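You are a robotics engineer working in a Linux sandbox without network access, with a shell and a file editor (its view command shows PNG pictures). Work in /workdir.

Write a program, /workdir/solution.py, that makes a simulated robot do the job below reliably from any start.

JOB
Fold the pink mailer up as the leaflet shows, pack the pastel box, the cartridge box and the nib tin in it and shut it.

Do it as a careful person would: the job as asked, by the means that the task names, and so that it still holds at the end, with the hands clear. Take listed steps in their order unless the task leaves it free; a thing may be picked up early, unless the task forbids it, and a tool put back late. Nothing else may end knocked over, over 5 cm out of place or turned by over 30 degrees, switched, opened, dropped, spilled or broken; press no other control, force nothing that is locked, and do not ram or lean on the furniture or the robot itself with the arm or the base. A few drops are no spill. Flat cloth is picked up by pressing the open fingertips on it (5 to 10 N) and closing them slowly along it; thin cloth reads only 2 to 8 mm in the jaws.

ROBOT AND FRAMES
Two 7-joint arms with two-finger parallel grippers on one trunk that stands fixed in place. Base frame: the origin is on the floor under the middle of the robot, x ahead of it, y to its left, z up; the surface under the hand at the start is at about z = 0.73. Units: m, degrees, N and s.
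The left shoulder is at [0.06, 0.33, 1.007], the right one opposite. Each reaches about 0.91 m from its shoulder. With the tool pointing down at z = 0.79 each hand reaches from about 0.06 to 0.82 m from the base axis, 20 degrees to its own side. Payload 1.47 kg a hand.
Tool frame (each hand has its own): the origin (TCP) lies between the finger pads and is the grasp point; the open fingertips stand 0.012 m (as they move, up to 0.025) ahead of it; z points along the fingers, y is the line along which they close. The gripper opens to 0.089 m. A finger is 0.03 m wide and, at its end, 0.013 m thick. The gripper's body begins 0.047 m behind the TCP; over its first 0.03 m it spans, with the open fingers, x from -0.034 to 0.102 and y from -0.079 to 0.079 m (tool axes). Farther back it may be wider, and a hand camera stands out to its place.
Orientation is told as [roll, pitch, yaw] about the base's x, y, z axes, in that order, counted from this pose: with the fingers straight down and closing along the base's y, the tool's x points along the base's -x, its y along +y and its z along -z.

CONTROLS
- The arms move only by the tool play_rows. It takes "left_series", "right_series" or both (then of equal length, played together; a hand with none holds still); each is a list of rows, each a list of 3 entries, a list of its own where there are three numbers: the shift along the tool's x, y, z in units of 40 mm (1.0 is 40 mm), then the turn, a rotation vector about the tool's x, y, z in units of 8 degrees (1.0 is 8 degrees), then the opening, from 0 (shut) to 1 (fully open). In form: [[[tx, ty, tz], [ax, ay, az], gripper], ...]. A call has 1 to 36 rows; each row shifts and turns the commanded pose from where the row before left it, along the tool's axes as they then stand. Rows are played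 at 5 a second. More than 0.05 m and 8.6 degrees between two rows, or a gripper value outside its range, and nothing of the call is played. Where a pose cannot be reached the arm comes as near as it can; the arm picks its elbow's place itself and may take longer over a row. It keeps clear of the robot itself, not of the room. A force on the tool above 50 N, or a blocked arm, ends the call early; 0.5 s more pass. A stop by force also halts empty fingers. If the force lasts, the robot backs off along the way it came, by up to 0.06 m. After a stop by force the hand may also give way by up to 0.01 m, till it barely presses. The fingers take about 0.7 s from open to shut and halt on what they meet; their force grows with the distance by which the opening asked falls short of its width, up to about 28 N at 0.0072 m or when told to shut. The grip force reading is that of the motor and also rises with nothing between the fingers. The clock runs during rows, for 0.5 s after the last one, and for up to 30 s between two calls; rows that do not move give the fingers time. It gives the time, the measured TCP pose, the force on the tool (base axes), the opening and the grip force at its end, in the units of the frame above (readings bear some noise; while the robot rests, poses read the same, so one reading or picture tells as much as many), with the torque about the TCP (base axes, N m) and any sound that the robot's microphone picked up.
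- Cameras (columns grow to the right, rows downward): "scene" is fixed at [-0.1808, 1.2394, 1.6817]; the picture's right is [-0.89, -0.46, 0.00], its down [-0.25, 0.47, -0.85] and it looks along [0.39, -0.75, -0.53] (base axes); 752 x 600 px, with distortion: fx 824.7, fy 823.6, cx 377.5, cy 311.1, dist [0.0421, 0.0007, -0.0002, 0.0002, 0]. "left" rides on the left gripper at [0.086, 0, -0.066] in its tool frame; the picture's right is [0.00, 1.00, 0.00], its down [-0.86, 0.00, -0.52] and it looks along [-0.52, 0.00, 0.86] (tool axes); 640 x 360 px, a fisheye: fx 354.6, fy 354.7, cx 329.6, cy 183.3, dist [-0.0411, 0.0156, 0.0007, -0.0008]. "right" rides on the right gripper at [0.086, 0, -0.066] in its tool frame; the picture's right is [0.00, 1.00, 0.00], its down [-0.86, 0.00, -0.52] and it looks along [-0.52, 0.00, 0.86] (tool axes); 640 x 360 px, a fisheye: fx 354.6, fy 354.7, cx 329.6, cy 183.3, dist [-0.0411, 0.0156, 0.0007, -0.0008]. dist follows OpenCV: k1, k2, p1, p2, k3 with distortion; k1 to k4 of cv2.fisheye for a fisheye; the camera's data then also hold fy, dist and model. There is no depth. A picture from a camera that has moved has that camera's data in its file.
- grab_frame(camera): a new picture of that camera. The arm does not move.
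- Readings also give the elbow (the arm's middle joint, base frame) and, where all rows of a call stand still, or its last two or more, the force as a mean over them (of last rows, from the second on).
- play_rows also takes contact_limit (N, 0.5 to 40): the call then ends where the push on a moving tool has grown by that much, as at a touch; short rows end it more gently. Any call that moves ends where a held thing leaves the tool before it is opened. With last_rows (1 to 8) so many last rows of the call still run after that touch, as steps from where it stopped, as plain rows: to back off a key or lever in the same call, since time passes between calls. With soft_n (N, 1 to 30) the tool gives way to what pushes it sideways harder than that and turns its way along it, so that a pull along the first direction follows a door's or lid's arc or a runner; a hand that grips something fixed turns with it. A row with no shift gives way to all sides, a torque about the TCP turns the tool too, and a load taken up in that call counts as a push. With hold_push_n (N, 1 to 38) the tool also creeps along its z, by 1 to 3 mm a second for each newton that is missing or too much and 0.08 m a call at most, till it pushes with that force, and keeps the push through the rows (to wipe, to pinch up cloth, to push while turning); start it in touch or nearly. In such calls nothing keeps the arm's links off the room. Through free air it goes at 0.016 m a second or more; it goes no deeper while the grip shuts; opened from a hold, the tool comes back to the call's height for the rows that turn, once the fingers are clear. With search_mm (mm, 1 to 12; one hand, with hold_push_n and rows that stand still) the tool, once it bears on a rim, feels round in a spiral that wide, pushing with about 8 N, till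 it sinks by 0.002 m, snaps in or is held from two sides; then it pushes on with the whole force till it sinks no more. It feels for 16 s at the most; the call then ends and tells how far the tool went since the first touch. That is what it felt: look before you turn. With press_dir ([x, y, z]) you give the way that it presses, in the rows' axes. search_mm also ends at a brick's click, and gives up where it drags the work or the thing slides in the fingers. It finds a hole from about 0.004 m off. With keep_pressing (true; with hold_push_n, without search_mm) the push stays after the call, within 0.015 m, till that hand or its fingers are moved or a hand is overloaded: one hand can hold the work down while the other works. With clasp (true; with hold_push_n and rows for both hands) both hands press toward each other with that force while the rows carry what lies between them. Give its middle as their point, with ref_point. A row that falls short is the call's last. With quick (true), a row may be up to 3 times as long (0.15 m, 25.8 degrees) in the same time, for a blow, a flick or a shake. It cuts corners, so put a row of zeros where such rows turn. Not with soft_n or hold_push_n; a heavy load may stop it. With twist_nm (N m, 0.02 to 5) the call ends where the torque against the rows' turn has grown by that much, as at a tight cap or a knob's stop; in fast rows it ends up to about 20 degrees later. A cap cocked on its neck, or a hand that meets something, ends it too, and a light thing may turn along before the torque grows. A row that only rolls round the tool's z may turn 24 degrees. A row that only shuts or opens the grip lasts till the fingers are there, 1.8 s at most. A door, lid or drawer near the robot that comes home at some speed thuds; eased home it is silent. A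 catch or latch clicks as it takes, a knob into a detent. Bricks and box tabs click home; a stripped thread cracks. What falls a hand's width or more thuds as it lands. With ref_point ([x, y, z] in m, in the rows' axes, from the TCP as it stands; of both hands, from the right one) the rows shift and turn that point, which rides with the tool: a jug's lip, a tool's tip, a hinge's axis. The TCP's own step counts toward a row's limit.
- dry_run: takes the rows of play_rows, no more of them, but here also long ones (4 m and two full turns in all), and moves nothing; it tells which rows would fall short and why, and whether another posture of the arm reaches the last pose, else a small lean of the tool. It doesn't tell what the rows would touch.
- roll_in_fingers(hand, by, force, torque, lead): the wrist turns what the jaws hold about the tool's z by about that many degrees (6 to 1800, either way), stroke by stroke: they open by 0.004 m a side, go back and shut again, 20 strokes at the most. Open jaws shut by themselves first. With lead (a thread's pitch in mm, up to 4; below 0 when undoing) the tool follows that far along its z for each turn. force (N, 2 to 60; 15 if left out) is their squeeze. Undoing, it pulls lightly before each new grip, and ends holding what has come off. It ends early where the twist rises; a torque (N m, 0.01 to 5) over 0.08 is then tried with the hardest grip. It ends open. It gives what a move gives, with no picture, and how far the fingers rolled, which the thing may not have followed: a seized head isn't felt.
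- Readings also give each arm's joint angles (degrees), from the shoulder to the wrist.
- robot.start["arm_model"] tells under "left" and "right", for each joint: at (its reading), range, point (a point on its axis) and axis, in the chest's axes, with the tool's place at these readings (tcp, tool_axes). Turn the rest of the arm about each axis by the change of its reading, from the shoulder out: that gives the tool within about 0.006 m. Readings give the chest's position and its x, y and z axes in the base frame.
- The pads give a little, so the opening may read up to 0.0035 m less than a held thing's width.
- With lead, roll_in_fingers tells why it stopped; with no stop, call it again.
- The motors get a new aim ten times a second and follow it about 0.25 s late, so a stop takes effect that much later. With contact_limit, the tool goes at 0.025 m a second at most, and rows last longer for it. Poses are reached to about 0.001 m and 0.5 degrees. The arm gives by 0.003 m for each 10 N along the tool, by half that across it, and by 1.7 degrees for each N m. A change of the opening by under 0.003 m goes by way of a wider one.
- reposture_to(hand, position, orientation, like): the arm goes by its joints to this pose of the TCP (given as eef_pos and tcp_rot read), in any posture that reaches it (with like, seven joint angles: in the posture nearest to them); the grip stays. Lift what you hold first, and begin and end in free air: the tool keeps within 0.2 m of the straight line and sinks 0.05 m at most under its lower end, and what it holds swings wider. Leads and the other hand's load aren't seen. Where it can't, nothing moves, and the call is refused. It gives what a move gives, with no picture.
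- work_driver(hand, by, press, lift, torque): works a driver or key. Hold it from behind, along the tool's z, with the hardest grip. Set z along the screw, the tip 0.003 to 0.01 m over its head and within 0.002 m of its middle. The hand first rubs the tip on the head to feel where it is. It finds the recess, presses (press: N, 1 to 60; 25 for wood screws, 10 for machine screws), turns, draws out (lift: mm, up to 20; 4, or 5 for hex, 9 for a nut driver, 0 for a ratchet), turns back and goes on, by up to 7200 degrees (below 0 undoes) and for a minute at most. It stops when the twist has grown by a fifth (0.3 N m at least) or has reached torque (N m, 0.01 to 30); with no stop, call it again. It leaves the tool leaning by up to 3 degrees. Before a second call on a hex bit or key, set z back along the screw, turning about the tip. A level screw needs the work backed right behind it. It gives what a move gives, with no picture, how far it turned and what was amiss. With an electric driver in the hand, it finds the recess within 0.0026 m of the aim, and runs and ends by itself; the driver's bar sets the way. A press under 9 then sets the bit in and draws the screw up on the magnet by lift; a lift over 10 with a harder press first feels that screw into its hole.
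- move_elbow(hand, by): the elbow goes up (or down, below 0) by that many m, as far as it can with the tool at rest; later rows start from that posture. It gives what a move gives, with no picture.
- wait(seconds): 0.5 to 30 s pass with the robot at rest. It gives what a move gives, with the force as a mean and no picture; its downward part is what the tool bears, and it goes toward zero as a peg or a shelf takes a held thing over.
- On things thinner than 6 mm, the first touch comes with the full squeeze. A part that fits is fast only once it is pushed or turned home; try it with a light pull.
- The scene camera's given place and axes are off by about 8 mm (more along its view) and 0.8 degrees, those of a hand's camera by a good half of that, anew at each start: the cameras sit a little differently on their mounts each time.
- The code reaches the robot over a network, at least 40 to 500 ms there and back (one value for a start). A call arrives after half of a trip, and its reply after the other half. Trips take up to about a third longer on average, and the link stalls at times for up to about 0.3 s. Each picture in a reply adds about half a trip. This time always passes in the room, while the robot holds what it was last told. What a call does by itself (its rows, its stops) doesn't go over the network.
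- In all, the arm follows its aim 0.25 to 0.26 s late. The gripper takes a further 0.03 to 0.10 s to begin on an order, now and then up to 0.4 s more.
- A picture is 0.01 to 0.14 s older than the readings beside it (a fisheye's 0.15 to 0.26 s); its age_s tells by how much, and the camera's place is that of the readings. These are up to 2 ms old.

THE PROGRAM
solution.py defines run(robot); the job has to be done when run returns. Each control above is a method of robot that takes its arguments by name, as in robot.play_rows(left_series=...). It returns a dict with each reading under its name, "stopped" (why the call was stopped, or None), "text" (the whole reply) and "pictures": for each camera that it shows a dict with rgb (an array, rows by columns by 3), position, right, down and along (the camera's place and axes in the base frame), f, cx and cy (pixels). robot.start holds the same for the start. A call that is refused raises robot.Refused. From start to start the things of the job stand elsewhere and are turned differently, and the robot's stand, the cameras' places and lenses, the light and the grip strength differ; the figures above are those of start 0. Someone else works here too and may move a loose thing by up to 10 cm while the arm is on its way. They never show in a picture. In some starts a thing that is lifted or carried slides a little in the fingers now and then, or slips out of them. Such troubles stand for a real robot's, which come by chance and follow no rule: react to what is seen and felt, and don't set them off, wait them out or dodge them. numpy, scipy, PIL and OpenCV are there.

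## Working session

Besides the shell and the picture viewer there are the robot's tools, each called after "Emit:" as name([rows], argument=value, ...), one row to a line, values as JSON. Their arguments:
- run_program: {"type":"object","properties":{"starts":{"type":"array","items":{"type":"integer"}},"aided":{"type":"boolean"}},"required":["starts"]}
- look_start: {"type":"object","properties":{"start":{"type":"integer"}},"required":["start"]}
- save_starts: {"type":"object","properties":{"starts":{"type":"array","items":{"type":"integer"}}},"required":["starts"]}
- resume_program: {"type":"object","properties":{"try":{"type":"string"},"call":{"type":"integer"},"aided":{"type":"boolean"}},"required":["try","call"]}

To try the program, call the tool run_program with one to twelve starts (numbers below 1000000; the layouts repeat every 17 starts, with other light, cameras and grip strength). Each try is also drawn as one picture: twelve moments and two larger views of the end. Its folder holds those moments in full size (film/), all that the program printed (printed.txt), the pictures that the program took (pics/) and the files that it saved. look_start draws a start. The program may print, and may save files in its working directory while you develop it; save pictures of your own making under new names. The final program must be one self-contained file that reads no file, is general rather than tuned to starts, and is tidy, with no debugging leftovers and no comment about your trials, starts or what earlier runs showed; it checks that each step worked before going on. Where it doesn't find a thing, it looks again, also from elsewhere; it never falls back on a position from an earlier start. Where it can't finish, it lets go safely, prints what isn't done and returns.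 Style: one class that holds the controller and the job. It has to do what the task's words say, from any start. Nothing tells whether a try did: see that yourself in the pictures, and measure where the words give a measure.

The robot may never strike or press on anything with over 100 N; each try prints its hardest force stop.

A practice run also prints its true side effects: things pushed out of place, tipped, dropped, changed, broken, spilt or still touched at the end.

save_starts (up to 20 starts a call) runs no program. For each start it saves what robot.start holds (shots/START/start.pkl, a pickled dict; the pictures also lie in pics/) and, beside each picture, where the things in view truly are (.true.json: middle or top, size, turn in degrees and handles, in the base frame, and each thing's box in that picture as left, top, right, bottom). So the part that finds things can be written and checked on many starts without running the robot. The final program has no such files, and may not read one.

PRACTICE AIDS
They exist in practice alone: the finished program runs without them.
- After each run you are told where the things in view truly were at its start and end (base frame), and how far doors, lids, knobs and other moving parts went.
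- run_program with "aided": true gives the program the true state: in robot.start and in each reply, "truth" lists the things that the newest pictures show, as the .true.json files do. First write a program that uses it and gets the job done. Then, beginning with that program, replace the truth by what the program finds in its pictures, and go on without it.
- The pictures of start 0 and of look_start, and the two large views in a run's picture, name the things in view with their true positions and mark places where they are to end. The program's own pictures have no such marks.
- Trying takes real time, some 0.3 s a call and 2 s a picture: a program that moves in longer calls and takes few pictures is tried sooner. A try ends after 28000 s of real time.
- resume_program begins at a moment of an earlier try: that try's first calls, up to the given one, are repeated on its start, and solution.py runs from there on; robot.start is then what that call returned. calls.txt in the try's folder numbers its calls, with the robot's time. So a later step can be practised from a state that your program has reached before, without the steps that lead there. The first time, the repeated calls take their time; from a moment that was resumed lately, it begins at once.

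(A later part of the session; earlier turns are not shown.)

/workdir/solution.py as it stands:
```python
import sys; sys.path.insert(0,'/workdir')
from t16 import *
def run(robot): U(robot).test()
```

```bash
cd /workdir; ls; cat mk.sh; wc job.py; cat t16.py
```

```text
__pycache__
aims
cam.py
core.py
dev.py
ed.py
geo0.py
grip.py
job.py
job_v1.py
job_v10.py
job_v11.py
job_v12.py
job_v13.py
job_v14.py
job_v2.py
job_v3.py
job_v4.py
job_v5.py
job_v6.py
job_v7.py
job_v8.py
job_v9.py
kin.py
lg.sh
lib.py
mk.sh
mont.py
off.py
pics
push.py
runs
rv.py
shots
sim.py
sol_fallback.py
solution.py
st.py
start0
t0.py
t1.py
t10.py
t11.py
t12.py
t13.py
t14.py
t15.py
t16.py
t17.py
t18.py
t19.py
t2.py
t20.py
t21.py
t3.py
t4.py
t5.py
t6.py
t7.py
t8.py
t9.py
tl.sh
v
#!/bin/bash
# mk.sh final | log | dev N
cd /workdir
if [ "$1" = final ]; then grep -v "self.debug" job.py > solution.py
elif [ "$1" = log ]; then (cat job.py; grep -v "^from job" dev.py; printf "\n\ndef run(robot):\n    Dev(robot).go(${2:-10})\n") > solution.py
else printf "import sys\nsys.path.insert(0, '/workdir')\nfrom dev import Dev\n\n\ndef run(robot):\n    Dev(robot).go($2)\n" > solution.py; fi
 1458  9347 77603 job.py
from t15 import *
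class U(T):
    on=False; k=0
    def send(s,h,*a,**kw):
        t=super().send(h,*a,**kw)
        if s.on and caller().split('<')[0].split(':')[0]=='free_blank':
            s.k+=1
            if s.k%2==0: s.tell(h[0],('scene',))
        return t
    def test(s):
        s.survey(); foot,rim=s.leaflet_foot(); s.say('TRUE overlap',rim.real.max(),pl(foot))
        s.on=True
        s.free_blank(foot,rim)
        s.on=False
        s.tell('after',('scene','left','right'))
        s.survey(); foot,rim=s.leaflet_foot(); s.say('TRUE overlap',rim.real.max(),pl(foot))
        s.tell('end',('scene','left','right'))
```

```bash
cd /workdir; sed -n 1,420p job.py
```

```text
import re
from collections import namedtuple
from contextlib import suppress
from itertools import product

import cv2
import numpy as np
from scipy import ndimage
from scipy.optimize import minimize
from scipy.spatial.transform import Rotation

Pose = namedtuple('Pose', 'p R gap step', defaults=(25,))
Frame = namedtuple('Frame', 'origin axes')
Picture = namedtuple('Picture', 'hand lens camera tint kind blush')

HANDS = ('left', 'right')
OTHER = {'left': 'right', 'right': 'left'}
SIDE = {'left': -1, 'right': 1}
SHOULDER = {'left': np.array([60., 330., 0.]), 'right': np.array([60., -330., 0.])}
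UP = np.array([0., 0., 1.])
TOOL_DOWN = np.diag([-1., 1., -1.])
OPEN = 88.8
CARD = 2.6
LID_LEAN = 6

THINGS = {'pastel box': (78, 50, 18), 'cartridge box': (58, 40, 17), 'nib tin': (60, 36, 17)}

# The flat blank in mm: x to its right side, y toward its lid, from the middle of its floor.
# Each panel has its parent and its outline, which runs anticlockwise and begins with the crease.
PANELS = {
    'floor': (None, [(-88, -49), (88, -49), (88, 49), (-88, 49)]),
    'front wall': ('floor', [(85, -49), (-85, -49), (-85, -104), (-10, -104), (-7, -97), (0, -94), (7, -97), (10, -104),
                             (85, -104)]),
    'back wall': ('floor', [(-85, 49), (85, 49), (85, 104), (-85, 104)]),
    'lid': ('back wall', [(-77.3, 104), (77.3, 104), (77.3, 198.5), (-77.3, 198.5)]),
    'tuck': ('lid', [(-73, 198.5), (73, 198.5), (73, 228), (70.5, 238), (63, 245.5), (53, 248), (-53, 248), (-63, 245.5),
                     (-70.5, 238), (-73, 228)]),
    'right front ear': ('front wall', [(85, -51.5), (85, -102), (106, -100.5), (130, -85), (130, -56), (126, -52)]),
    'right back ear': ('back wall', [(85, 102), (85, 51.5), (126, 52), (130, 56), (130, 85), (106, 100.5)]),
    'right outer wall': ('floor', [(88, 50), (88, -50), (143, -50), (143, 50)]),
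    'right wall top': ('right outer wall', [(143, 46.5), (143, -46.5), (150, -46.5), (150, 46.5)]),
    'right inner wall': ('right wall top', [(150, 46.5), (150, -46.5), (203.5, -43), (203.5, -10), (205.5, -9), (205.5, 9),
                                            (203.5, 10), (203.5, 43)]),
    'right wing': ('lid', [(77.3, 192), (77.3, 107), (92, 110), (107, 124), (123.5, 148), (123.5, 177)])}
PANELS.update({name.replace('right', 'left'):
               (parent.replace('right', 'left'), [(-x, y) for x, y in ring[1::-1] + ring[:1:-1]])
               for name, (parent, ring) in PANELS.items() if 'right' in name})
HALF_OUTLINE = [(85, -104), (85, -102), (106, -100.5), (130, -85), (130, -51), (143, -50), (150, -46.5), (203.5, -43),
                (203.5, 43), (150, 46.5), (143, 50), (130, 51), (130, 85), (106, 100.5), (85, 103), (77.3, 107),
                (92, 110), (107, 124), (123.5, 148), (123.5, 177), (77.3, 192), (73, 198.5), (73, 228), (67, 242),
                (53, 248)]
OUTLINE = np.array(HALF_OUTLINE + [(-x, y) for x, y in HALF_OUTLINE[::-1]])
# Where a finger can push the blank: x, y, the middle heading of the push and how far it may stray from that.
PINS = [(145, 57.3, 225, 45), (145, -57.3, 135, 45), (112, 108, 182, 42), (92.3, 198.8, 216, 36), (183, 51.5, 266, 10),
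        (183, -51.5, 94, 10), (45, -110.8, 90, 10), (30, 254.8, 270, 10), (218.5, 28, 180, 10), (218.5, -28, 180, 10)]
BALANCE = 49j
GYRATION = 122
CELL = 4
MAP_CORNER = 100 - 800j
MAP_SHAPE = (250, 400)
MAP = MAP_CORNER + CELL * (np.arange(MAP_SHAPE[0])[:, None] + 0.5 + 1j * (np.arange(MAP_SHAPE[1]) + 0.5))


def require(condition, trouble):
    if not condition:
        raise RuntimeError(trouble)


def vec(*values):
    return np.array(values, float)


def cos(angle):
    return np.cos(np.radians(angle))


def sin(angle):
    return np.sin(np.radians(angle))


def heading(angle):
    return vec(cos(angle), sin(angle), 0)


def azimuth(v):
    return np.degrees(np.arctan2(v[1], v[0]))


def wrap(angle):
    return (angle + 180) % 360 - 180


def flat(v):
    """A point or direction as a complex number in the table's plane."""
    return complex(v[0], v[1])


def turn(axis, angle):
    return Rotation.from_rotvec(np.asarray(axis, float) * angle, degrees=True).as_matrix()


def rotvec(R):
    return Rotation.from_matrix(R).as_rotvec(degrees=True)


def ahead(gap):
    """How far the fingertips stand ahead of the TCP at this opening."""
    return np.sqrt(55 ** 2 - (gap / 2 - 8.9) ** 2) - 29.85


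def tip(pose):
    return pose.p + pose.R[:, 2] * ahead(pose.gap)


def shifted(pose, by, step=25):
    return Pose(pose.p + by, pose.R, pose.gap, step)


def point(frame, *local):
    return frame.origin + frame.axes @ vec(*local)


def inner(frame, x, y, angle):
    """A frame that stands at (x, y) of another, turned by the angle."""
    return Frame(point(frame, x, y, 0), frame.axes @ turn(UP, angle))


def stance(frame, spot, camera, lean=(0, 0), gap=0, part=(0, 0), step=25):
    """The pose that puts a part of the fingertips (an offset from their middle) on a spot of the frame.

    camera is the heading of the camera's side, lean how far the wrist leans toward the frame's x and y.
    """
    side, up = frame.axes @ heading(camera), frame.axes[:, 2]
    tilt = turn(np.cross(up, frame.axes @ vec(*lean, 0)), 1)
    R = tilt @ np.stack([side, np.cross(side, up), -up], 1)
    return Pose(point(frame, *spot) - tilt @ frame.axes @ vec(*part, 0) - R[:, 2] * ahead(gap), R, gap, step)


def swung(pose, hinge, angle, step=25):
    """The pose carried round a crease: the frame's y axis, turning from its x toward its z."""
    spin, pivot = turn(np.cross(hinge.axes[:, 0], hinge.axes[:, 2]), angle), point(hinge, 0, 0, CARD / 2)
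    return Pose(pivot + spin @ (pose.p - pivot), spin @ pose.R, pose.gap, step)


def on_flap(angle, length, depth):
    """Where an upright finger's inner edge stands to hold a flap at this angle, reaching so deep past its end."""
    reach = (length * cos(angle), length * sin(angle) - depth) if angle < 90 else \
        ((length - depth) * cos(angle), (length - depth) * sin(angle))
    return reach[0] + CARD / 2 * sin(angle), 0, reach[1] + CARD / 2 * (1 - cos(angle))


def along_outline(corners, spacing):
    """Evenly spaced points round a polygon, as complex numbers."""
    ring = np.r_[corners, corners[:1]] @ (1, 1j)
    run = np.r_[0, np.cumsum(abs(np.diff(ring)))]
    return np.interp(np.arange(0, run[-1], spacing), run, ring)


def footprint(frame, outline, margin=0):
    """The cells of the map that an outline in this frame covers, or comes within the margin of."""
    cells = (flat(frame.origin) + flat(frame.axes[:, 0]) * (outline @ (1, 1j)) - MAP_CORNER) / CELL
    mask = cv2.fillPoly(np.zeros(MAP_SHAPE, np.uint8), [np.c_[cells.imag, cells.real].astype(np.int32)], 1)
    return distances(mask > 0) <= margin


def sample_map(chart, spots):
    cells = (np.asarray(spots) - MAP_CORNER) / CELL
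    return chart[np.clip(cells.real.astype(int), 0, MAP_SHAPE[0] - 1), np.clip(cells.imag.astype(int), 0, MAP_SHAPE[1] - 1)]


def distances(mask):
    return CELL * ndimage.distance_transform_edt(~mask)


def base_of(name):
    return vec((1, 1), (1, -1), (-1, -1), (-1, 1)) * THINGS[name][:2] / 2


def edge_marks(spacing):
    """Points along all panels' edges: each one's panel, its place and the edge's direction."""
    marks = []
    for number, (_, ring) in enumerate(PANELS.values()):
        for a, b in zip(ring, ring[1:] + ring[:1]):
            edge = vec(*b, 0) - vec(*a, 0)
            count = max(1, round(np.linalg.norm(edge) / spacing))
            marks += [(number, vec(*a, 0) + edge * (k + 0.5) / count, edge / np.linalg.norm(edge)) for k in range(count)]
    return [np.array(column) for column in zip(*marks)]


MARK_PANEL, MARK_PLACE, MARK_WAY = edge_marks(5)


def panel_frames(box, folds):
    """The origins and axes that carry the flat panels to their places, for these angles of the creases."""
    frames = {None: Frame(point(box, 0, 0, CARD / 2), box.axes)}
    for name, (parent, ring) in PANELS.items():
        start, crease = vec(*ring[0], 0), vec(*ring[1], 0) - vec(*ring[0], 0)
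        frames[name] = frames[parent]
        if folds.get(name):
            spin = turn(crease / np.linalg.norm(crease), folds[name])
            frames[name] = Frame(point(frames[parent], *(start - spin @ start)), frames[parent].axes @ spin)
    return Frame(*(np.array(column[1:]) for column in zip(*frames.values())))


def project(picture, mount, points):
    """The pixels of points in a hand's fisheye, whose mount is off by this shift and turn."""
    f, fy, cx, cy, dist = picture.lens
    seen = ((points - picture.camera.origin) @ picture.camera.axes - mount[:3]) @ turn(mount[3:], 1)
    radius = np.hypot(seen[..., 0], seen[..., 1]) + 1e-9
    angle = np.arctan2(radius, seen[..., 2])
    angle *= np.polyval([*dist[::-1], 1], np.minimum(angle, 1.4) ** 2)
    return seen[..., :2] * (angle / radius)[..., None] * (f, fy) + (cx, cy)


def mark_pixels(picture, mount, frames, ahead_by=0):
    """Where the edge marks show, each on the face turned to the camera, and which face that is."""
    facing = np.sign(((picture.camera.origin - frames.origin) * frames.axes[:, :, 2]).sum(1))[MARK_PANEL]
    places = MARK_PLACE + ahead_by * MARK_WAY + np.outer(facing, UP * CARD / 2)
    return project(picture, mount, frames.origin[MARK_PANEL] + np.einsum('nij,nj->ni', frames.axes[MARK_PANEL], places)), facing


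def silhouette(picture, pixels):
    mask = np.zeros(picture.kind.shape, np.uint8)
    for number in range(len(PANELS)):
        cv2.fillPoly(mask, [np.round(8 * pixels[MARK_PANEL == number]).astype(np.int32)], 1, shift=3)
    return mask


def sample(image, pixels, order=0):
    return ndimage.map_coordinates(image, [pixels[..., 1], pixels[..., 0]], order=order)


def match_edges(picture, mount, frames, reach):
    """Pairs marks on the mailer's silhouette with steps from pink to wood: gives the marks, normals and pixels."""
    pixels, facing = mark_pixels(picture, mount, frames)
    way = mark_pixels(picture, mount, frames, 1)[0] - pixels
    normals = way[:, ::-1] * (-1, 1) * (facing / np.linalg.norm(way, axis=1))[:, None]
    mask = silhouette(picture, pixels)
    marks = np.flatnonzero(sum(sample(mask, pixels + k * normals) for k in (2.5, 4, 6)) == 0)
    offsets = np.arange(-reach - 6, reach + 7)
    lines = pixels[marks, None] + offsets[:, None] * normals[marks, None]
    kind, blush = sample(picture.kind, lines), sample(picture.blush, lines, 1)
    slope = np.maximum(0, np.roll(blush, 1, 1) - np.roll(blush, -1, 1))
    step = (np.roll(kind, 3, 1) > 0) & (np.roll(kind, -5, 1) < 0) & (abs(offsets) <= reach)
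    merit = step * slope * (1 - 0.5 * (offsets / reach) ** 2)
    around = slope ** 2 * (abs(offsets - offsets[merit.argmax(1), None]) <= 2)
    found = merit.max(1, initial=0) > 0
    marks, shift = marks[found], around[found] @ offsets / around[found].sum(1)
    return marks, normals[marks], pixels[marks] + shift[:, None] * normals[marks]


def coloured(picture, name, glare):
    """The pixels that have a thing's colour; with glare, also the whitish ones that adjoin them."""
    red, blue, light = np.moveaxis(picture.tint, -1, 0)
    mask = {'pastel box': (blue > 0.45) & (red < -0.26) & (light > -1.2),
            'cartridge box': (red > -0.33) & ((blue < -0.28) | (red < -0.11) & (blue < 0.2) & (light > 0.3)) & (red < 0.05),
            'nib tin': (red < -0.44) & (blue < 0.27) & (light > -1)}[name]
    if glare:
        mask = ndimage.binary_dilation(mask, iterations=30, mask=(red < -0.09) & (light > -0.4))
    return cv2.morphologyEx(mask.astype(np.uint8), cv2.MORPH_CLOSE, np.ones((5, 5), np.uint8))


def pushes():
    """Each push of the blank: the finger's spot, its way in, the push's direction and the blank's turn per mm."""
    found = []
    for x, y, middle, spread in PINS:
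        for angle in np.linspace(middle - spread, middle + spread, 2 * (spread // 10) + 1):
            push = np.array([complex(x, y), complex(cos(middle), sin(middle)), complex(cos(angle), sin(angle))])
            found += [push, -push.conj()]
    spot, inward, direction = np.array(found).T
    return spot, inward, direction, ((spot - BALANCE).conj() * direction).imag / GYRATION ** 2


def pushed(middle, yaw, direction, curve, length):
    """Where a push leaves the blank's middle of balance, and its yaw in radians."""
    swing = curve * length
    return middle + direction * np.exp(1j * (yaw + swing / 2)) * length * np.sinc(swing / 2 / np.pi), yaw + swing


class MailerJob:
    def __init__(self, robot):
        self.robot = robot
        self.reply = robot.start
        self.aim = {hand: self.measured(hand) for hand in HANDS}
        self.table = Frame(vec(0, 0, 730), np.eye(3))
        self.wood = {}
        self.mount = {hand: np.zeros(6) for hand in HANDS}
        self.box = None
        self.folds = {}
        self.things = {}
        self.parked = set()
        self.busy = set()
        self.load = {}
        self.clicks = 0

    # Controller

    def measured(self, hand):
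        R = Rotation.from_euler('xyz', self.reply[hand + '_tcp_rot'], degrees=True).as_matrix() @ TOOL_DOWN
        return Pose(1000 * vec(*self.reply[hand + '_eef_pos']), R, 1000 * self.reply[hand + '_finger_gap'])

    def force(self, hand):
        return vec(*self.reply.get(hand + '_mean force', self.reply[hand + '_contact_force']))

    def route(self, hand, poses, swing=6):
        """One pose a row, from the present aim through the given poses."""
        path = [self.aim[hand]]
        for goal in poses:
            start = path[-1]
            spin = rotvec(start.R.T @ goal.R)
            rows = max(np.linalg.norm(goal.p - start.p) / goal.step, np.linalg.norm(spin) / swing)
            rows = max(1, int(np.ceil(rows - 1e-3)))
            path += [Pose(start.p + (goal.p - start.p) * k / rows, start.R @ turn(spin, k / rows), goal.gap, goal.step)
                     for k in range(1, rows + 1)]
        return path[1:]

    def rows(self, hand, path):
        return [[(a.R.T @ (b.p - a.p) / 40).tolist(), (rotvec(a.R.T @ b.R) / 8).tolist(),
                 float(np.clip(b.gap / OPEN, 0, 1))] for a, b in zip([self.aim[hand]] + path, path)]

    def slacken(self, *hands):
        """After a stop the robot aims at the poses where the hands are."""
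        for hand in hands:
            self.aim[hand] = self.measured(hand)._replace(gap=self.aim[hand].gap)

    def send(self, hand, path, **options):
        """Plays the rows; gives why they ended early, if they did."""
        self.reply = self.robot.play_rows(**{hand + '_series': self.rows(hand, path)}, **options)
        self.clicks += 'click' in self.reply['text']
        self.aim[hand] = path[-1]
        if self.reply['stopped']:
            self.slacken(*HANDS)
        elif 'short by' in self.reply['text']:
            self.slacken(hand)
            return 'out of reach'
        return self.reply['stopped']

    def move(self, hand, *poses, swing=6, rest=0, **options):
        """Moves through the poses; gives None, or why the hand did not get there.

        Any stop slackens both hands, so a holding hand then takes up its aim again. The move goes on where card only slid
        off a finger, and once after a jolt from a loose thing.
        """
        path, jolts = self.route(hand, poses, swing), 0
        path += [path[-1]] * rest
        for _ in range(12):
            holding = self.aim[OTHER[hand]]
            trouble = self.send(hand, path[:36], **options)
            stopped, text = self.reply['stopped'], self.reply['text']
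            if stopped and OTHER[hand] in self.busy:
                self.send(OTHER[hand], self.route(OTHER[hand], [self.aim[OTHER[hand]]] * 5 + [holding._replace(step=4)]))
            if hand in self.load and abs(self.measured(hand).gap - self.load[hand]) > 6:
                del self.load[hand]
                return 'dropped'
            row = re.search(r'row (\d+).*(left the tool|after the stop\);)', text) if stopped else None
            jolts += bool(row) and row[2] != 'left the tool'
            if row and jolts < 2:
                remaining = path[min(int(row[1]), len(path)) - 1:]
                path = self.route(hand, [remaining[0]._replace(step=min(8, remaining[0].step))], swing) + remaining[1:]
            elif stopped or len(path) <= 36:
                return trouble
            else:
                path = self.route(hand, path[36:], swing)
        return 'stopped again and again'

    def home(self, hand, pose):
        """Goes to a pose in free air by the joints, in the arm's natural posture."""
        outward = azimuth(pose.p - SHOULDER[hand])
        like = [SIDE[hand] * outward, 10, 0, 120, 0, 50, -SIDE[hand] * wrap(azimuth(pose.R[:, 0]) - outward)]
        angles = Rotation.from_matrix(pose.R @ TOOL_DOWN).as_euler('xyz', degrees=True)
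        pose = pose._replace(gap=self.aim[hand].gap)
        with suppress(self.robot.Refused):
            self.reply = self.robot.reposture_to(hand=hand, position=(pose.p / 1000).tolist(),
                                                 orientation=angles.tolist(), like=like)
            self.aim[hand] = pose
            if not self.reply['stopped'] and np.linalg.norm(self.measured(hand).p - pose.p) < 10:
                return
            self.slacken(*HANDS)
        self.move(hand, pose)

    def upright(self, hand, pose, height):
        axis = np.cross(pose.R[:, 2], -UP)
        R = turn(axis / max(np.linalg.norm(axis), 1e-9), np.degrees(np.arccos(min(1, -pose.R[2, 2])))) @ pose.R
        spot = tip(pose)
        spot[2] = max(spot[2], self.table.origin[2] + height)
        reach = (spot - SHOULDER[hand]) * (1, 1, 0)
        spot -= reach * max(0, 1 - (700 - max(0, spot[2] - 830) / 3) / np.linalg.norm(reach))
        return Pose(spot + UP * ahead(pose.gap), R, pose.gap, 50)

    def fly(self, hand, goal, height, later=0, rest=0):
        """Rises to the height, turns the way that the wrist allows, crosses over and eases down to the goal."""
        a, b = self.upright(hand, self.aim[hand], height), self.upright(hand, goal, height)
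        out_a, out_b = azimuth(a.p - SHOULDER[hand]), azimuth(b.p - SHOULDER[hand])
        twist = -SIDE[hand] * self.reply[hand + '_joint angles'][6]
        twist += wrap(azimuth(a.R[:, 0]) - out_a - twist)
        spin = wrap(azimuth(b.R[:, 0]) + later - out_b) - later - twist + wrap(out_b - out_a)
        rows = int(max(1, np.ceil(abs(spin) / 22), np.ceil(np.linalg.norm(b.p - a.p) / 50)))
        across = [Pose(a.p + (b.p - a.p) * k / rows, turn(UP, spin * k / rows) @ a.R, goal.gap, 50)
                  for k in range(1, rows + 1)]
        drop = tip(b)[2] - tip(goal)[2]
        down = [shifted(goal, UP * rise, 45) for rise in (drop, 70, 40, 20, 7, 0) if rise <= drop + 1e-6]
        return self.move(hand, a, a, *across, *down, swing=22.5, rest=rest, quick=True)

    def splay(self, hand):
        """How far the upper arm has rolled from its natural posture; far from it, joints run out of range."""
        return abs(self.reply[hand + '_joint angles'][2])

    def make_way(self, hand):
        """Takes an idle hand far to its own side, where the arm also has room to swing back into its natural posture."""
        rest = stance(self.table, (400, -430 * SIDE[hand], 280), -90 * SIDE[hand], gap=OPEN)
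        if hand not in self.busy:
            if np.linalg.norm(self.aim[hand].p - rest.p) > 20:
                self.fly(hand, rest, 280)
            if self.splay(hand) > 24:
                self.home(hand, rest)

    def limber(self, hand, limit=45):
        if self.splay(hand) > limit:
            self.make_way(hand)
```

```bash
cd /workdir; sed -n 420,760p job.py
```

```text
    def trim(self, hand, pose):
        """Stands truly at a pose in free air; gives the offset of the aim that this takes."""
        offset = np.zeros(3)
        for _ in range(3):
            self.move(hand, shifted(pose, offset, pose.step), rest=1)
            miss = pose.p - self.measured(hand).p
            if np.linalg.norm(miss) < 1.2:
                break
            offset += np.clip(miss, -5, 5)
        return offset

    def land(self, hand, pose, sink):
        """The poses that set the fingers down gently and push them in by sink, without a sideways thrust."""
        back = heading(azimuth(SHOULDER[hand] - pose.p))
        return [shifted(pose, 5 * UP, 8), shifted(pose, -2 * UP, 2), shifted(pose, (0.3 * back - UP) * sink, 2.5)]

    def hold(self, hand, pose, height, push=28):
        """Pins the card to the table with the shut fingers."""
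        self.busy.add(hand)
        self.fly(hand, shifted(pose, -100 * pose.R[:, 2]), height)
        self.move(hand, shifted(pose, -20 * pose.R[:, 2], 20), *self.land(hand, pose, 5), rest=1)
        for tries in range(6):
            felt = self.force(hand)
            if tries > 1 and abs(felt[2] - push) < 5:
                break
            more = vec(felt[0] / 4, felt[1] / 4, (felt[2] - push) / 3)
            self.move(hand, shifted(self.aim[hand], np.clip(more, -6, 6), 2.5), rest=1)

    def dwell(self, seconds):
        """A crease takes its set only if it is held for a while."""
        self.reply = self.robot.wait(seconds=seconds)

    def press(self, hand, toward, newtons, give=0.4, most=12):
        """Moves on toward something till it pushes back with this force; tells whether it does."""
        for _ in range(6):
            missing = newtons + self.force(hand) @ toward
            if abs(missing) < np.clip(0.2 * newtons, 1, 3):
                return True
            more = np.clip(missing * give, -3, min(3, most))
            most -= more
            if abs(more) < 0.2 or self.move(hand, shifted(self.aim[hand], toward * more, 1.5), rest=2):
                break
        return False

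    # Seeing

    def picture(self, hand):
        return self.develop(hand, self.robot.grab_frame(camera=hand)['pictures'][hand])

    def develop(self, hand, shot):
        """Tells each pixel's tint against the table's wood, and whether it is pink (1), wood (-1) or neither."""
        rgb = shot['rgb'].astype(np.float32) + 4
        red, green, blue = np.moveaxis(np.log(cv2.GaussianBlur(rgb, (0, 0), 0.8)), -1, 0)
        tint = np.dstack([red - green, blue - green, green])
        if hand not in self.wood:
            self.wood[hand] = np.median(tint[(red - blue > 0.35) & (green - blue > 0.12) & (red - green > 0.08)], 0)
        tint -= self.wood[hand]
        lit = tint[..., 2] > -1.1
        pink = lit & (abs(tint[..., 0] - 0.15) < 0.25) & (abs(tint[..., 1] - 0.39) < 0.19)
        wood = lit & (abs(tint[..., 0] - 0.03) < 0.14) & (abs(tint[..., 1]) < 0.18)
        camera = Frame(1000 * vec(*shot['position']), np.c_[shot['right'], shot['down'], shot['along']])
        return Picture(hand, [shot[key] for key in ('f', 'fy', 'cx', 'cy', 'dist')], camera, tint,
                       pink.astype(np.int8) - wood, rgb[..., 2] - rgb[..., 1] * np.exp(self.wood[hand][1]))

    def from_above(self, picture, image, height=0):
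        """An image of the picture's size, laid out on the map of the table."""
        spots = np.dstack([MAP.real, MAP.imag, np.full(MAP_SHAPE, self.table.origin[2] + height)])
        return sample(image, project(picture, self.mount[picture.hand], spots))

    def agreement(self, pictures, box, folds):
        """How many more pink pixels than wood pixels the mailer would cover."""
        frames = panel_frames(box, folds)
        return sum(int(p.kind[silhouette(p, mark_pixels(p, self.mount[p.hand], frames)[0]) > 0].sum()) for p in pictures)

    def search(self, pictures, guesses):
        """The mailer's rough place: the best that a climb from any of the guesses (x, y, yaw) leads to."""
        def climb(guess, rounds):
            return minimize(lambda place: -self.agreement(pictures, inner(self.table, *place), self.folds), guess,
                            method='Nelder-Mead', options={'maxfev': rounds, 'xatol': 1, 'fatol': 50, 'initial_simplex':
                                                           guess + np.r_[np.zeros((1, 3)), np.diag([30, 30, 12])]})
        best = min((climb(vec(*guess), 45) for guess in guesses), key=lambda result: result.fun)
        return inner(self.table, *climb(best.x, 120).x)

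    def fit(self, sittings, slack=None, calibrate=False):
        """Fits the mailer's edges to pictures; gives the share of found edges that agree, and its place's doubt in mm.

        Each sitting is a rough place and the pictures taken of it there; the last one tells where it is now.
        slack holds how many degrees each crease may be off. With calibrate, the cameras' mounts are fitted too.
        """
        slack = slack or {}
        places = [(*box.origin[:2], azimuth(box.axes[:, 0])) for box, _ in sittings]
        state = np.r_[self.mount['left'], self.mount['right'], [self.folds.get(name, 0) for name in slack], np.ravel(places)]
        expected = np.r_[np.zeros(12), state[12:]]
        spread = np.r_[([4] * 3 + [0.45] * 3) * 2, list(slack.values()), [15, 15, 6] * len(places)]
        free = np.arange(0 if calibrate else 12, len(state))

        def views(state):
            folds = {**self.folds, **dict(zip(slack, state[12:]))}
            for place, (_, pictures) in zip(state[12 + len(slack):].reshape(-1, 3), sittings):
                frames = panel_frames(inner(self.table, *place), folds)
                yield from ((p, state[:12].reshape(2, 6)[HANDS.index(p.hand)], frames) for p in pictures)

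        def misses(state):
            return np.concatenate([((mark_pixels(*view)[0][marks] - pixels) * normals).sum(1)
                                   for view, (marks, normals, pixels) in zip(views(state), matches)])
        for reach in (18, 14, 10, 7, 5, 4, 4):
            matches = [match_edges(*view, reach) for view in views(state)]
            miss = misses(state)
            slopes = np.stack([misses(state + 0.1 * (np.arange(len(state)) == k)) - miss for k in free], 1) / 0.1
            step = np.zeros(len(free))
            for _ in range(4):
                weight = 1 / (1 + ((miss + slopes @ step) * 5 / reach) ** 2)
                doubt = np.linalg.inv((slopes.T * weight) @ slopes + np.diag(spread[free] ** -2.))
                step = -doubt @ ((slopes.T * weight) @ miss + ((state - expected) / spread ** 2)[free])
            state[free] += step
        self.mount = dict(zip(HANDS, state[:12].reshape(2, 6)))
        self.folds.update(zip(slack, state[12:]))
        self.box = inner(self.table, *state[-3:])
        self.debug = state, matches, misses(state), np.sqrt(np.diag(doubt))
        matches = [match_edges(*view, 14) for view in views(state)]
        miss = misses(state)
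        return (abs(miss) < 2).sum() / (len(miss) + 1), np.sqrt(np.diag(doubt)[-3:] @ (1, 1, 2))

    def find_thing(self, pictures, name, likeness=0.75, rise=0):
        """A thing's frame on the table, from the coloured patch that is most like its silhouette; None if none is."""
        size = vec(*THINGS[name])
        corners = np.array([(x, y, z) for x, y in base_of(name) for z in (rise, rise + size[2])])
        best = likeness, None
        for picture, glare in product(pictures, (False, True)):
            labels = cv2.connectedComponents(coloured(picture, name, glare))[1]
            spread = self.from_above(picture, labels, size[2])
            for label in np.flatnonzero(abs(np.bincount(spread.ravel()) * CELL ** 2 / size[0] / size[1] - 1.35) < 0.7):
                if glare and coloured(picture, name, False)[labels == label].mean() < 0.25:
                    continue
                hull = cv2.convexHull(np.argwhere(labels == label)[:, ::-1].astype(np.float32))
                middle = MAP[spread == label].mean()

                def unlikeness(place):
                    frame = inner(self.table, *place)
                    pixels = project(picture, self.mount[picture.hand], frame.origin + corners @ frame.axes.T)
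                    outline = cv2.convexHull(pixels.astype(np.float32))
                    shared = cv2.intersectConvexConvex(hull, outline)[0]
                    return -shared / (cv2.contourArea(hull) + cv2.contourArea(outline) - shared)
                guess = min((vec(middle.real, middle.imag, yaw) for yaw in range(0, 180, 10)), key=unlikeness)
                result = minimize(unlikeness, guess, method='Nelder-Mead', options={
                    'xatol': 0.1, 'initial_simplex': guess + np.r_[np.zeros((1, 3)), np.diag([4, 4, 6])]})
                if -result.fun > best[0]:
                    best = -result.fun, inner(self.table, *result.x)
        self.debug = best[0]
        return best[1]

    def snap(self, hand, pose, height):
        """Takes a picture from this pose, with the fingers open and the hand at rest."""
        self.fly(hand, pose._replace(gap=OPEN), height, rest=2)
        return self.picture(hand)

    def circle(self, middle, height):
        """Three pairs of pictures of the table round a spot, each pair with the hands turned another way."""
        pairs = []
        for along, camera in ((-170, 180), (0, 90), (70, 0)):
            for hand in HANDS:
                spot = (np.clip(middle.real + along, 310, 570), middle.imag - 175 * SIDE[hand], height)
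                self.limber(hand, 40)
                self.fly(hand, stance(self.table, spot, -SIDE[hand] * camera, gap=OPEN), height, rest=2)
            pairs.append([self.picture(hand) for hand in HANDS])
        return pairs

    def find_blank(self, pictures):
        """The flat blank's rough place: the pink patch that lies in the table's plane, so that all pictures agree on it."""
        votes = sum(self.from_above(p, p.kind) for p in pictures)
        labels, count = ndimage.label(votes > 1)
        require(count, 'the mailer is not to be seen')
        middle = MAP[labels == 1 + np.bincount(labels.ravel(), votes.ravel() ** 2)[1:].argmax()].mean()
        origins = {yaw: middle - BALANCE * flat(heading(yaw)) for yaw in range(0, 360, 45)}
        return self.search(pictures, [(origin.real, origin.imag, yaw) for yaw, origin in origins.items()])

    def calibrate(self, middle, height):
        """Finds the flat blank, and by it how the cameras truly sit on the hands; gives the pictures."""
        for _ in range(3):
            pairs = self.circle(middle, height)
            guess = self.find_blank(pairs[0] + pairs[1])
            sittings = [(self.search(pair, [(*guess.origin[:2], azimuth(guess.axes[:, 0]))]), pair) for pair in pairs]
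            share, doubt = self.fit(sittings, calibrate=True)
            if share > 0.8 and doubt < 2:
                return sum(pairs, [])
            self.mount = {hand: np.zeros(6) for hand in HANDS}
            middle, height = (middle + flat(guess.origin)) / 2, 300
        raise RuntimeError('the flat mailer was not found')

    def bare_table(self, pictures, height):
        """The cells of the map where most pictures show wood or the blank at this height."""
        blank, votes = footprint(self.box, OUTLINE, 40), 0
        for picture in pictures:
            dark = ndimage.label(picture.tint[..., 2] < -0.8)[0]
            fingers = ndimage.binary_dilation(np.isin(dark, dark[-1][dark[-1] > 0]), iterations=4)
            kind = self.from_above(picture, picture.kind, height)
            votes += self.from_above(picture, ~fingers, height) * np.where((kind < 0) | (kind > 0) & blank, 1, -1)
        return votes > 0

    def survey(self):
        """Finds the blank and the things, the table's front edge and all that stands in the way on it."""
        pictures = self.calibrate(500 - 65j, 300)
        for name in THINGS:
            self.things[name] = self.find_thing(pictures, name) or self.seek(name)
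        table = ndimage.binary_opening(self.bare_table(pictures, 0), np.ones((4, 4)))
        self.edge = np.median(MAP.real[table.argmax(0), 0][abs(MAP.imag[0] + 65) < 300]) - CELL / 2
        free = self.bare_table(pictures, 8) | (MAP.real < self.edge + 24) | footprint(self.box, OUTLINE)
        for name, frame in self.things.items():
            free |= footprint(frame, base_of(name), 16)
        self.blocked = ndimage.binary_opening(~free, np.ones((3, 3)))

    def seek(self, name, near=None):
        """Looks for a thing near where it was, and then all over the table."""
        spots = [] if near is None else [('left', near)]
        spots += [(hand, complex(x, -y * SIDE[hand])) for hand in HANDS for y in (100, 340) for x in (400, 620)]
        for hand, spot in spots:
            if hand in self.busy:
                continue
            frame = self.find_thing([self.overlook(hand, spot)], name)
            if frame:
                return frame
        raise RuntimeError(f'the {name} was not found')

    def overlook(self, hand, spot, height=280):
        """A picture of the table round a spot, from high on the hand's own side."""
        reach = spot - 90j * SIDE[hand] - flat(SHOULDER[hand])
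        spot = flat(SHOULDER[hand]) + reach * np.clip(abs(reach), 300, 590) / abs(reach)
        self.make_way(OTHER[hand])
        self.limber(hand)
        return self.snap(hand, stance(self.table, (spot.real, spot.imag, height), -90 * SIDE[hand]), height)

    def locate(self, hand, creases=(), y=-70):
        """Looks at the mailer from beside it: measures these creases and corrects its place."""
        self.limber(hand, 55)
        for lift in (0, 60, 110):
            pose = stance(self.half(hand), (140 + lift / 3, y, 185 + lift), y / 2)
            pictures = [self.snap(hand, pose, 110)]
            guess, known = self.box, dict(self.folds)
            for name in creases:
                self.folds[name] = max(self.folds[name] + np.arange(-120, 16, 5), key=lambda angle: self.agreement(
                    pictures, guess, {**self.folds, name: max(angle, -20)}) - 4 * abs(angle - self.folds[name]))
            if lift:
                guess = self.search(pictures, [(*guess.origin[:2], azimuth(guess.axes[:, 0]))])
            share, doubt = self.fit([(guess, pictures)], {name: 8 for name in self.folds})
            if share > 0.7 and doubt < 2.5:
                self.folds = {**known, **{name: self.folds[name] for name in creases}}
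                return
            self.box, self.folds = guess, known
        raise RuntimeError('the mailer was lost from sight')

    # Carrying the things

    def grip_pose(self, frame, size, grip, gap, rise=0, step=25):
        """The jaws across a thing's upper part; grip is their place along it and their lean along and across it."""
        along, lean, roll = grip
        height = max(size[2] - 8, 3 + 15 * sin(abs(lean)) + (size[1] / 2 + 20) * sin(abs(roll)))
        return stance(frame, (along, 0, height + rise), 0, (lean, roll), gap, step=step)

    def strain(self, hand, pose):
        """By how much a pose at the table overtaxes the arm or crowds the room, roughly in mm."""
        wrist = flat(tip(pose) - 295 * pose.R[:, 2] - SHOULDER[hand])
        twist = wrap(azimuth(pose.R[:, 0]) - np.angle(wrist, True))
        lens = flat(pose.p + pose.R @ (100, 0, -70))
        crowded = 40 - self.clearance(np.array(lens)) if lens.real > pose.p[0] + 30 else 0
        return sum(max(0, excess) for excess in (abs(wrist) - 685, 270 - abs(wrist), 2 * (abs(twist) - 150), crowded))

    def reckon_room(self, without=None):
        blocked = self.blocked.copy()
        for name, frame in self.things.items():
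            if name != without:
                blocked |= footprint(frame, base_of(name))
        self.room = np.where(blocked, CELL - distances(~blocked), distances(blocked))

    def parking(self, name, hand):
        """How well each cell of the map suits for a thing to wait in while the mailer is folded: 0 at best."""
        self.reckon_room(name)
        margins = [self.clearance(MAP + 30) - 46, self.clearance(MAP - 30) - 46, self.room - 60, MAP.real - self.edge - 80,
                   distances(footprint(self.box, OUTLINE)) - 70, sample_map(distances(self.blocked), MAP - 100j) - 30]
        for arm in {'left', hand}:
            reach = abs(MAP - 40j - flat(SHOULDER[arm]))
            margins += [685 - reach, reach - 320]
        apart = np.minimum(abs(MAP - self.site), abs(MAP - self.bench)) - 295
        return np.minimum(0, np.min(margins, 0)) + np.minimum(0, apart) * (1 if hand == 'left' else 0.02)

    def packing_grip(self, name):
        """The thing's frame, turned the better way for the grip by which it is packed, that grip and its strain."""
        size = THINGS[name]
        grip = size[0] / 2 - 20, 12, 0
        return min(((frame, grip, self.strain('left', self.grip_pose(frame, size, grip, OPEN)))
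                    for frame in (inner(self.things[name], 0, 0, flip) for flip in (0, 180))), key=lambda option: option[2])

    def plan_parking(self, name):
        """The hand, the frames from and to, and the grip that move a thing out of the way with the least strain."""
        size, options = THINGS[name], []
        for hand in HANDS:
            merit = self.parking(name, hand) - 0.01 * abs(MAP - flat(self.things[name].origin))
            spot = MAP.ravel()[merit.argmax()]
            for flip, yaw, lean, roll in product((0, 180), (-90, 90), (0, 12, -12, 22, -22, 30, -30), (0, 8, -8)):
                ends = inner(self.things[name], 0, 0, flip), inner(self.table, spot.real, spot.imag, yaw)
                cost = sum(self.strain(hand, self.grip_pose(end, size, (0, lean, roll), OPEN)) for end in ends)
                options.append((cost + 0.3 * abs(lean) + 2 * abs(roll) + 50 * (hand == 'right'), hand, *ends, (0, lean, roll)))
        return min(options, key=lambda option: option[0])[1:]

    def pick(self, hand, name, frame, grip, height):
        """Looks at a thing from close above and grips it; tells whether it is in the fingers."""
        size = THINGS[name]
        above = self.grip_pose(frame, size, (grip[0], 0, 0), OPEN, 105)
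        if self.strain(hand, above) > 0:
            above = self.grip_pose(frame, size, grip, OPEN, 105)
        seen = self.find_thing([self.snap(hand, above, height)], name)
        self.things[name] = seen or self.seek(name, flat(frame.origin))
        twist = wrap(2 * (azimuth(self.things[name].axes[:, 0]) - azimuth(frame.axes[:, 0]))) / 2
        if not seen or np.linalg.norm(seen.origin - frame.origin) > 20 or abs(twist) > 15:
            return False
        frame = Frame(seen.origin, frame.axes @ turn(UP, twist))
        self.move(hand, self.grip_pose(frame, size, grip, size[1] + 22, 60), self.grip_pose(frame, size, grip, size[1] + 22, 20))
        if not self.move(hand, self.grip_pose(frame, size, grip, size[1] + 22, step=5), contact_limit=8):
            self.move(hand, *(self.grip_pose(frame, size, grip, size[1] + slack) for slack in (8, -12)), rest=3)
            self.load[hand] = size[1]
            self.move(hand, shifted(self.aim[hand], 8 * UP, 8), shifted(self.aim[hand], 40 * UP, 16))
            if hand in self.load:
                return True
        self.move(hand, shifted(self.aim[hand]._replace(gap=size[1] + 22), 60 * UP, 15))
        return False

    def set_down(self, hand, frame, size, grip, rise, slide=0):
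        """Lowers the held thing to this height, slides it sideways and opens the fingers.

        Where it meets a neighbour on the way down, it feels for room to either side.
        """
        def held(aside, rise, step=4):
            return shifted(self.grip_pose(inner(frame, 0, aside, 0), size, grip, size[1] - 12, rise), offset, step)
        offset = self.trim(hand, self.grip_pose(frame, size, grip, size[1] - 12, 22))
        for aside in (0, -2.5, 2.5, -5):
            if aside:
                self.move(hand, shifted(self.aim[hand], 4 * UP, 4), held(aside, 22), rest=1)
            if not self.move(hand, held(aside, rise), contact_limit=6) or rise < 10:
                if slide:
                    self.move(hand, held(slide, rise, 3), held(slide, rise), held(slide - 1, rise))
                break
```

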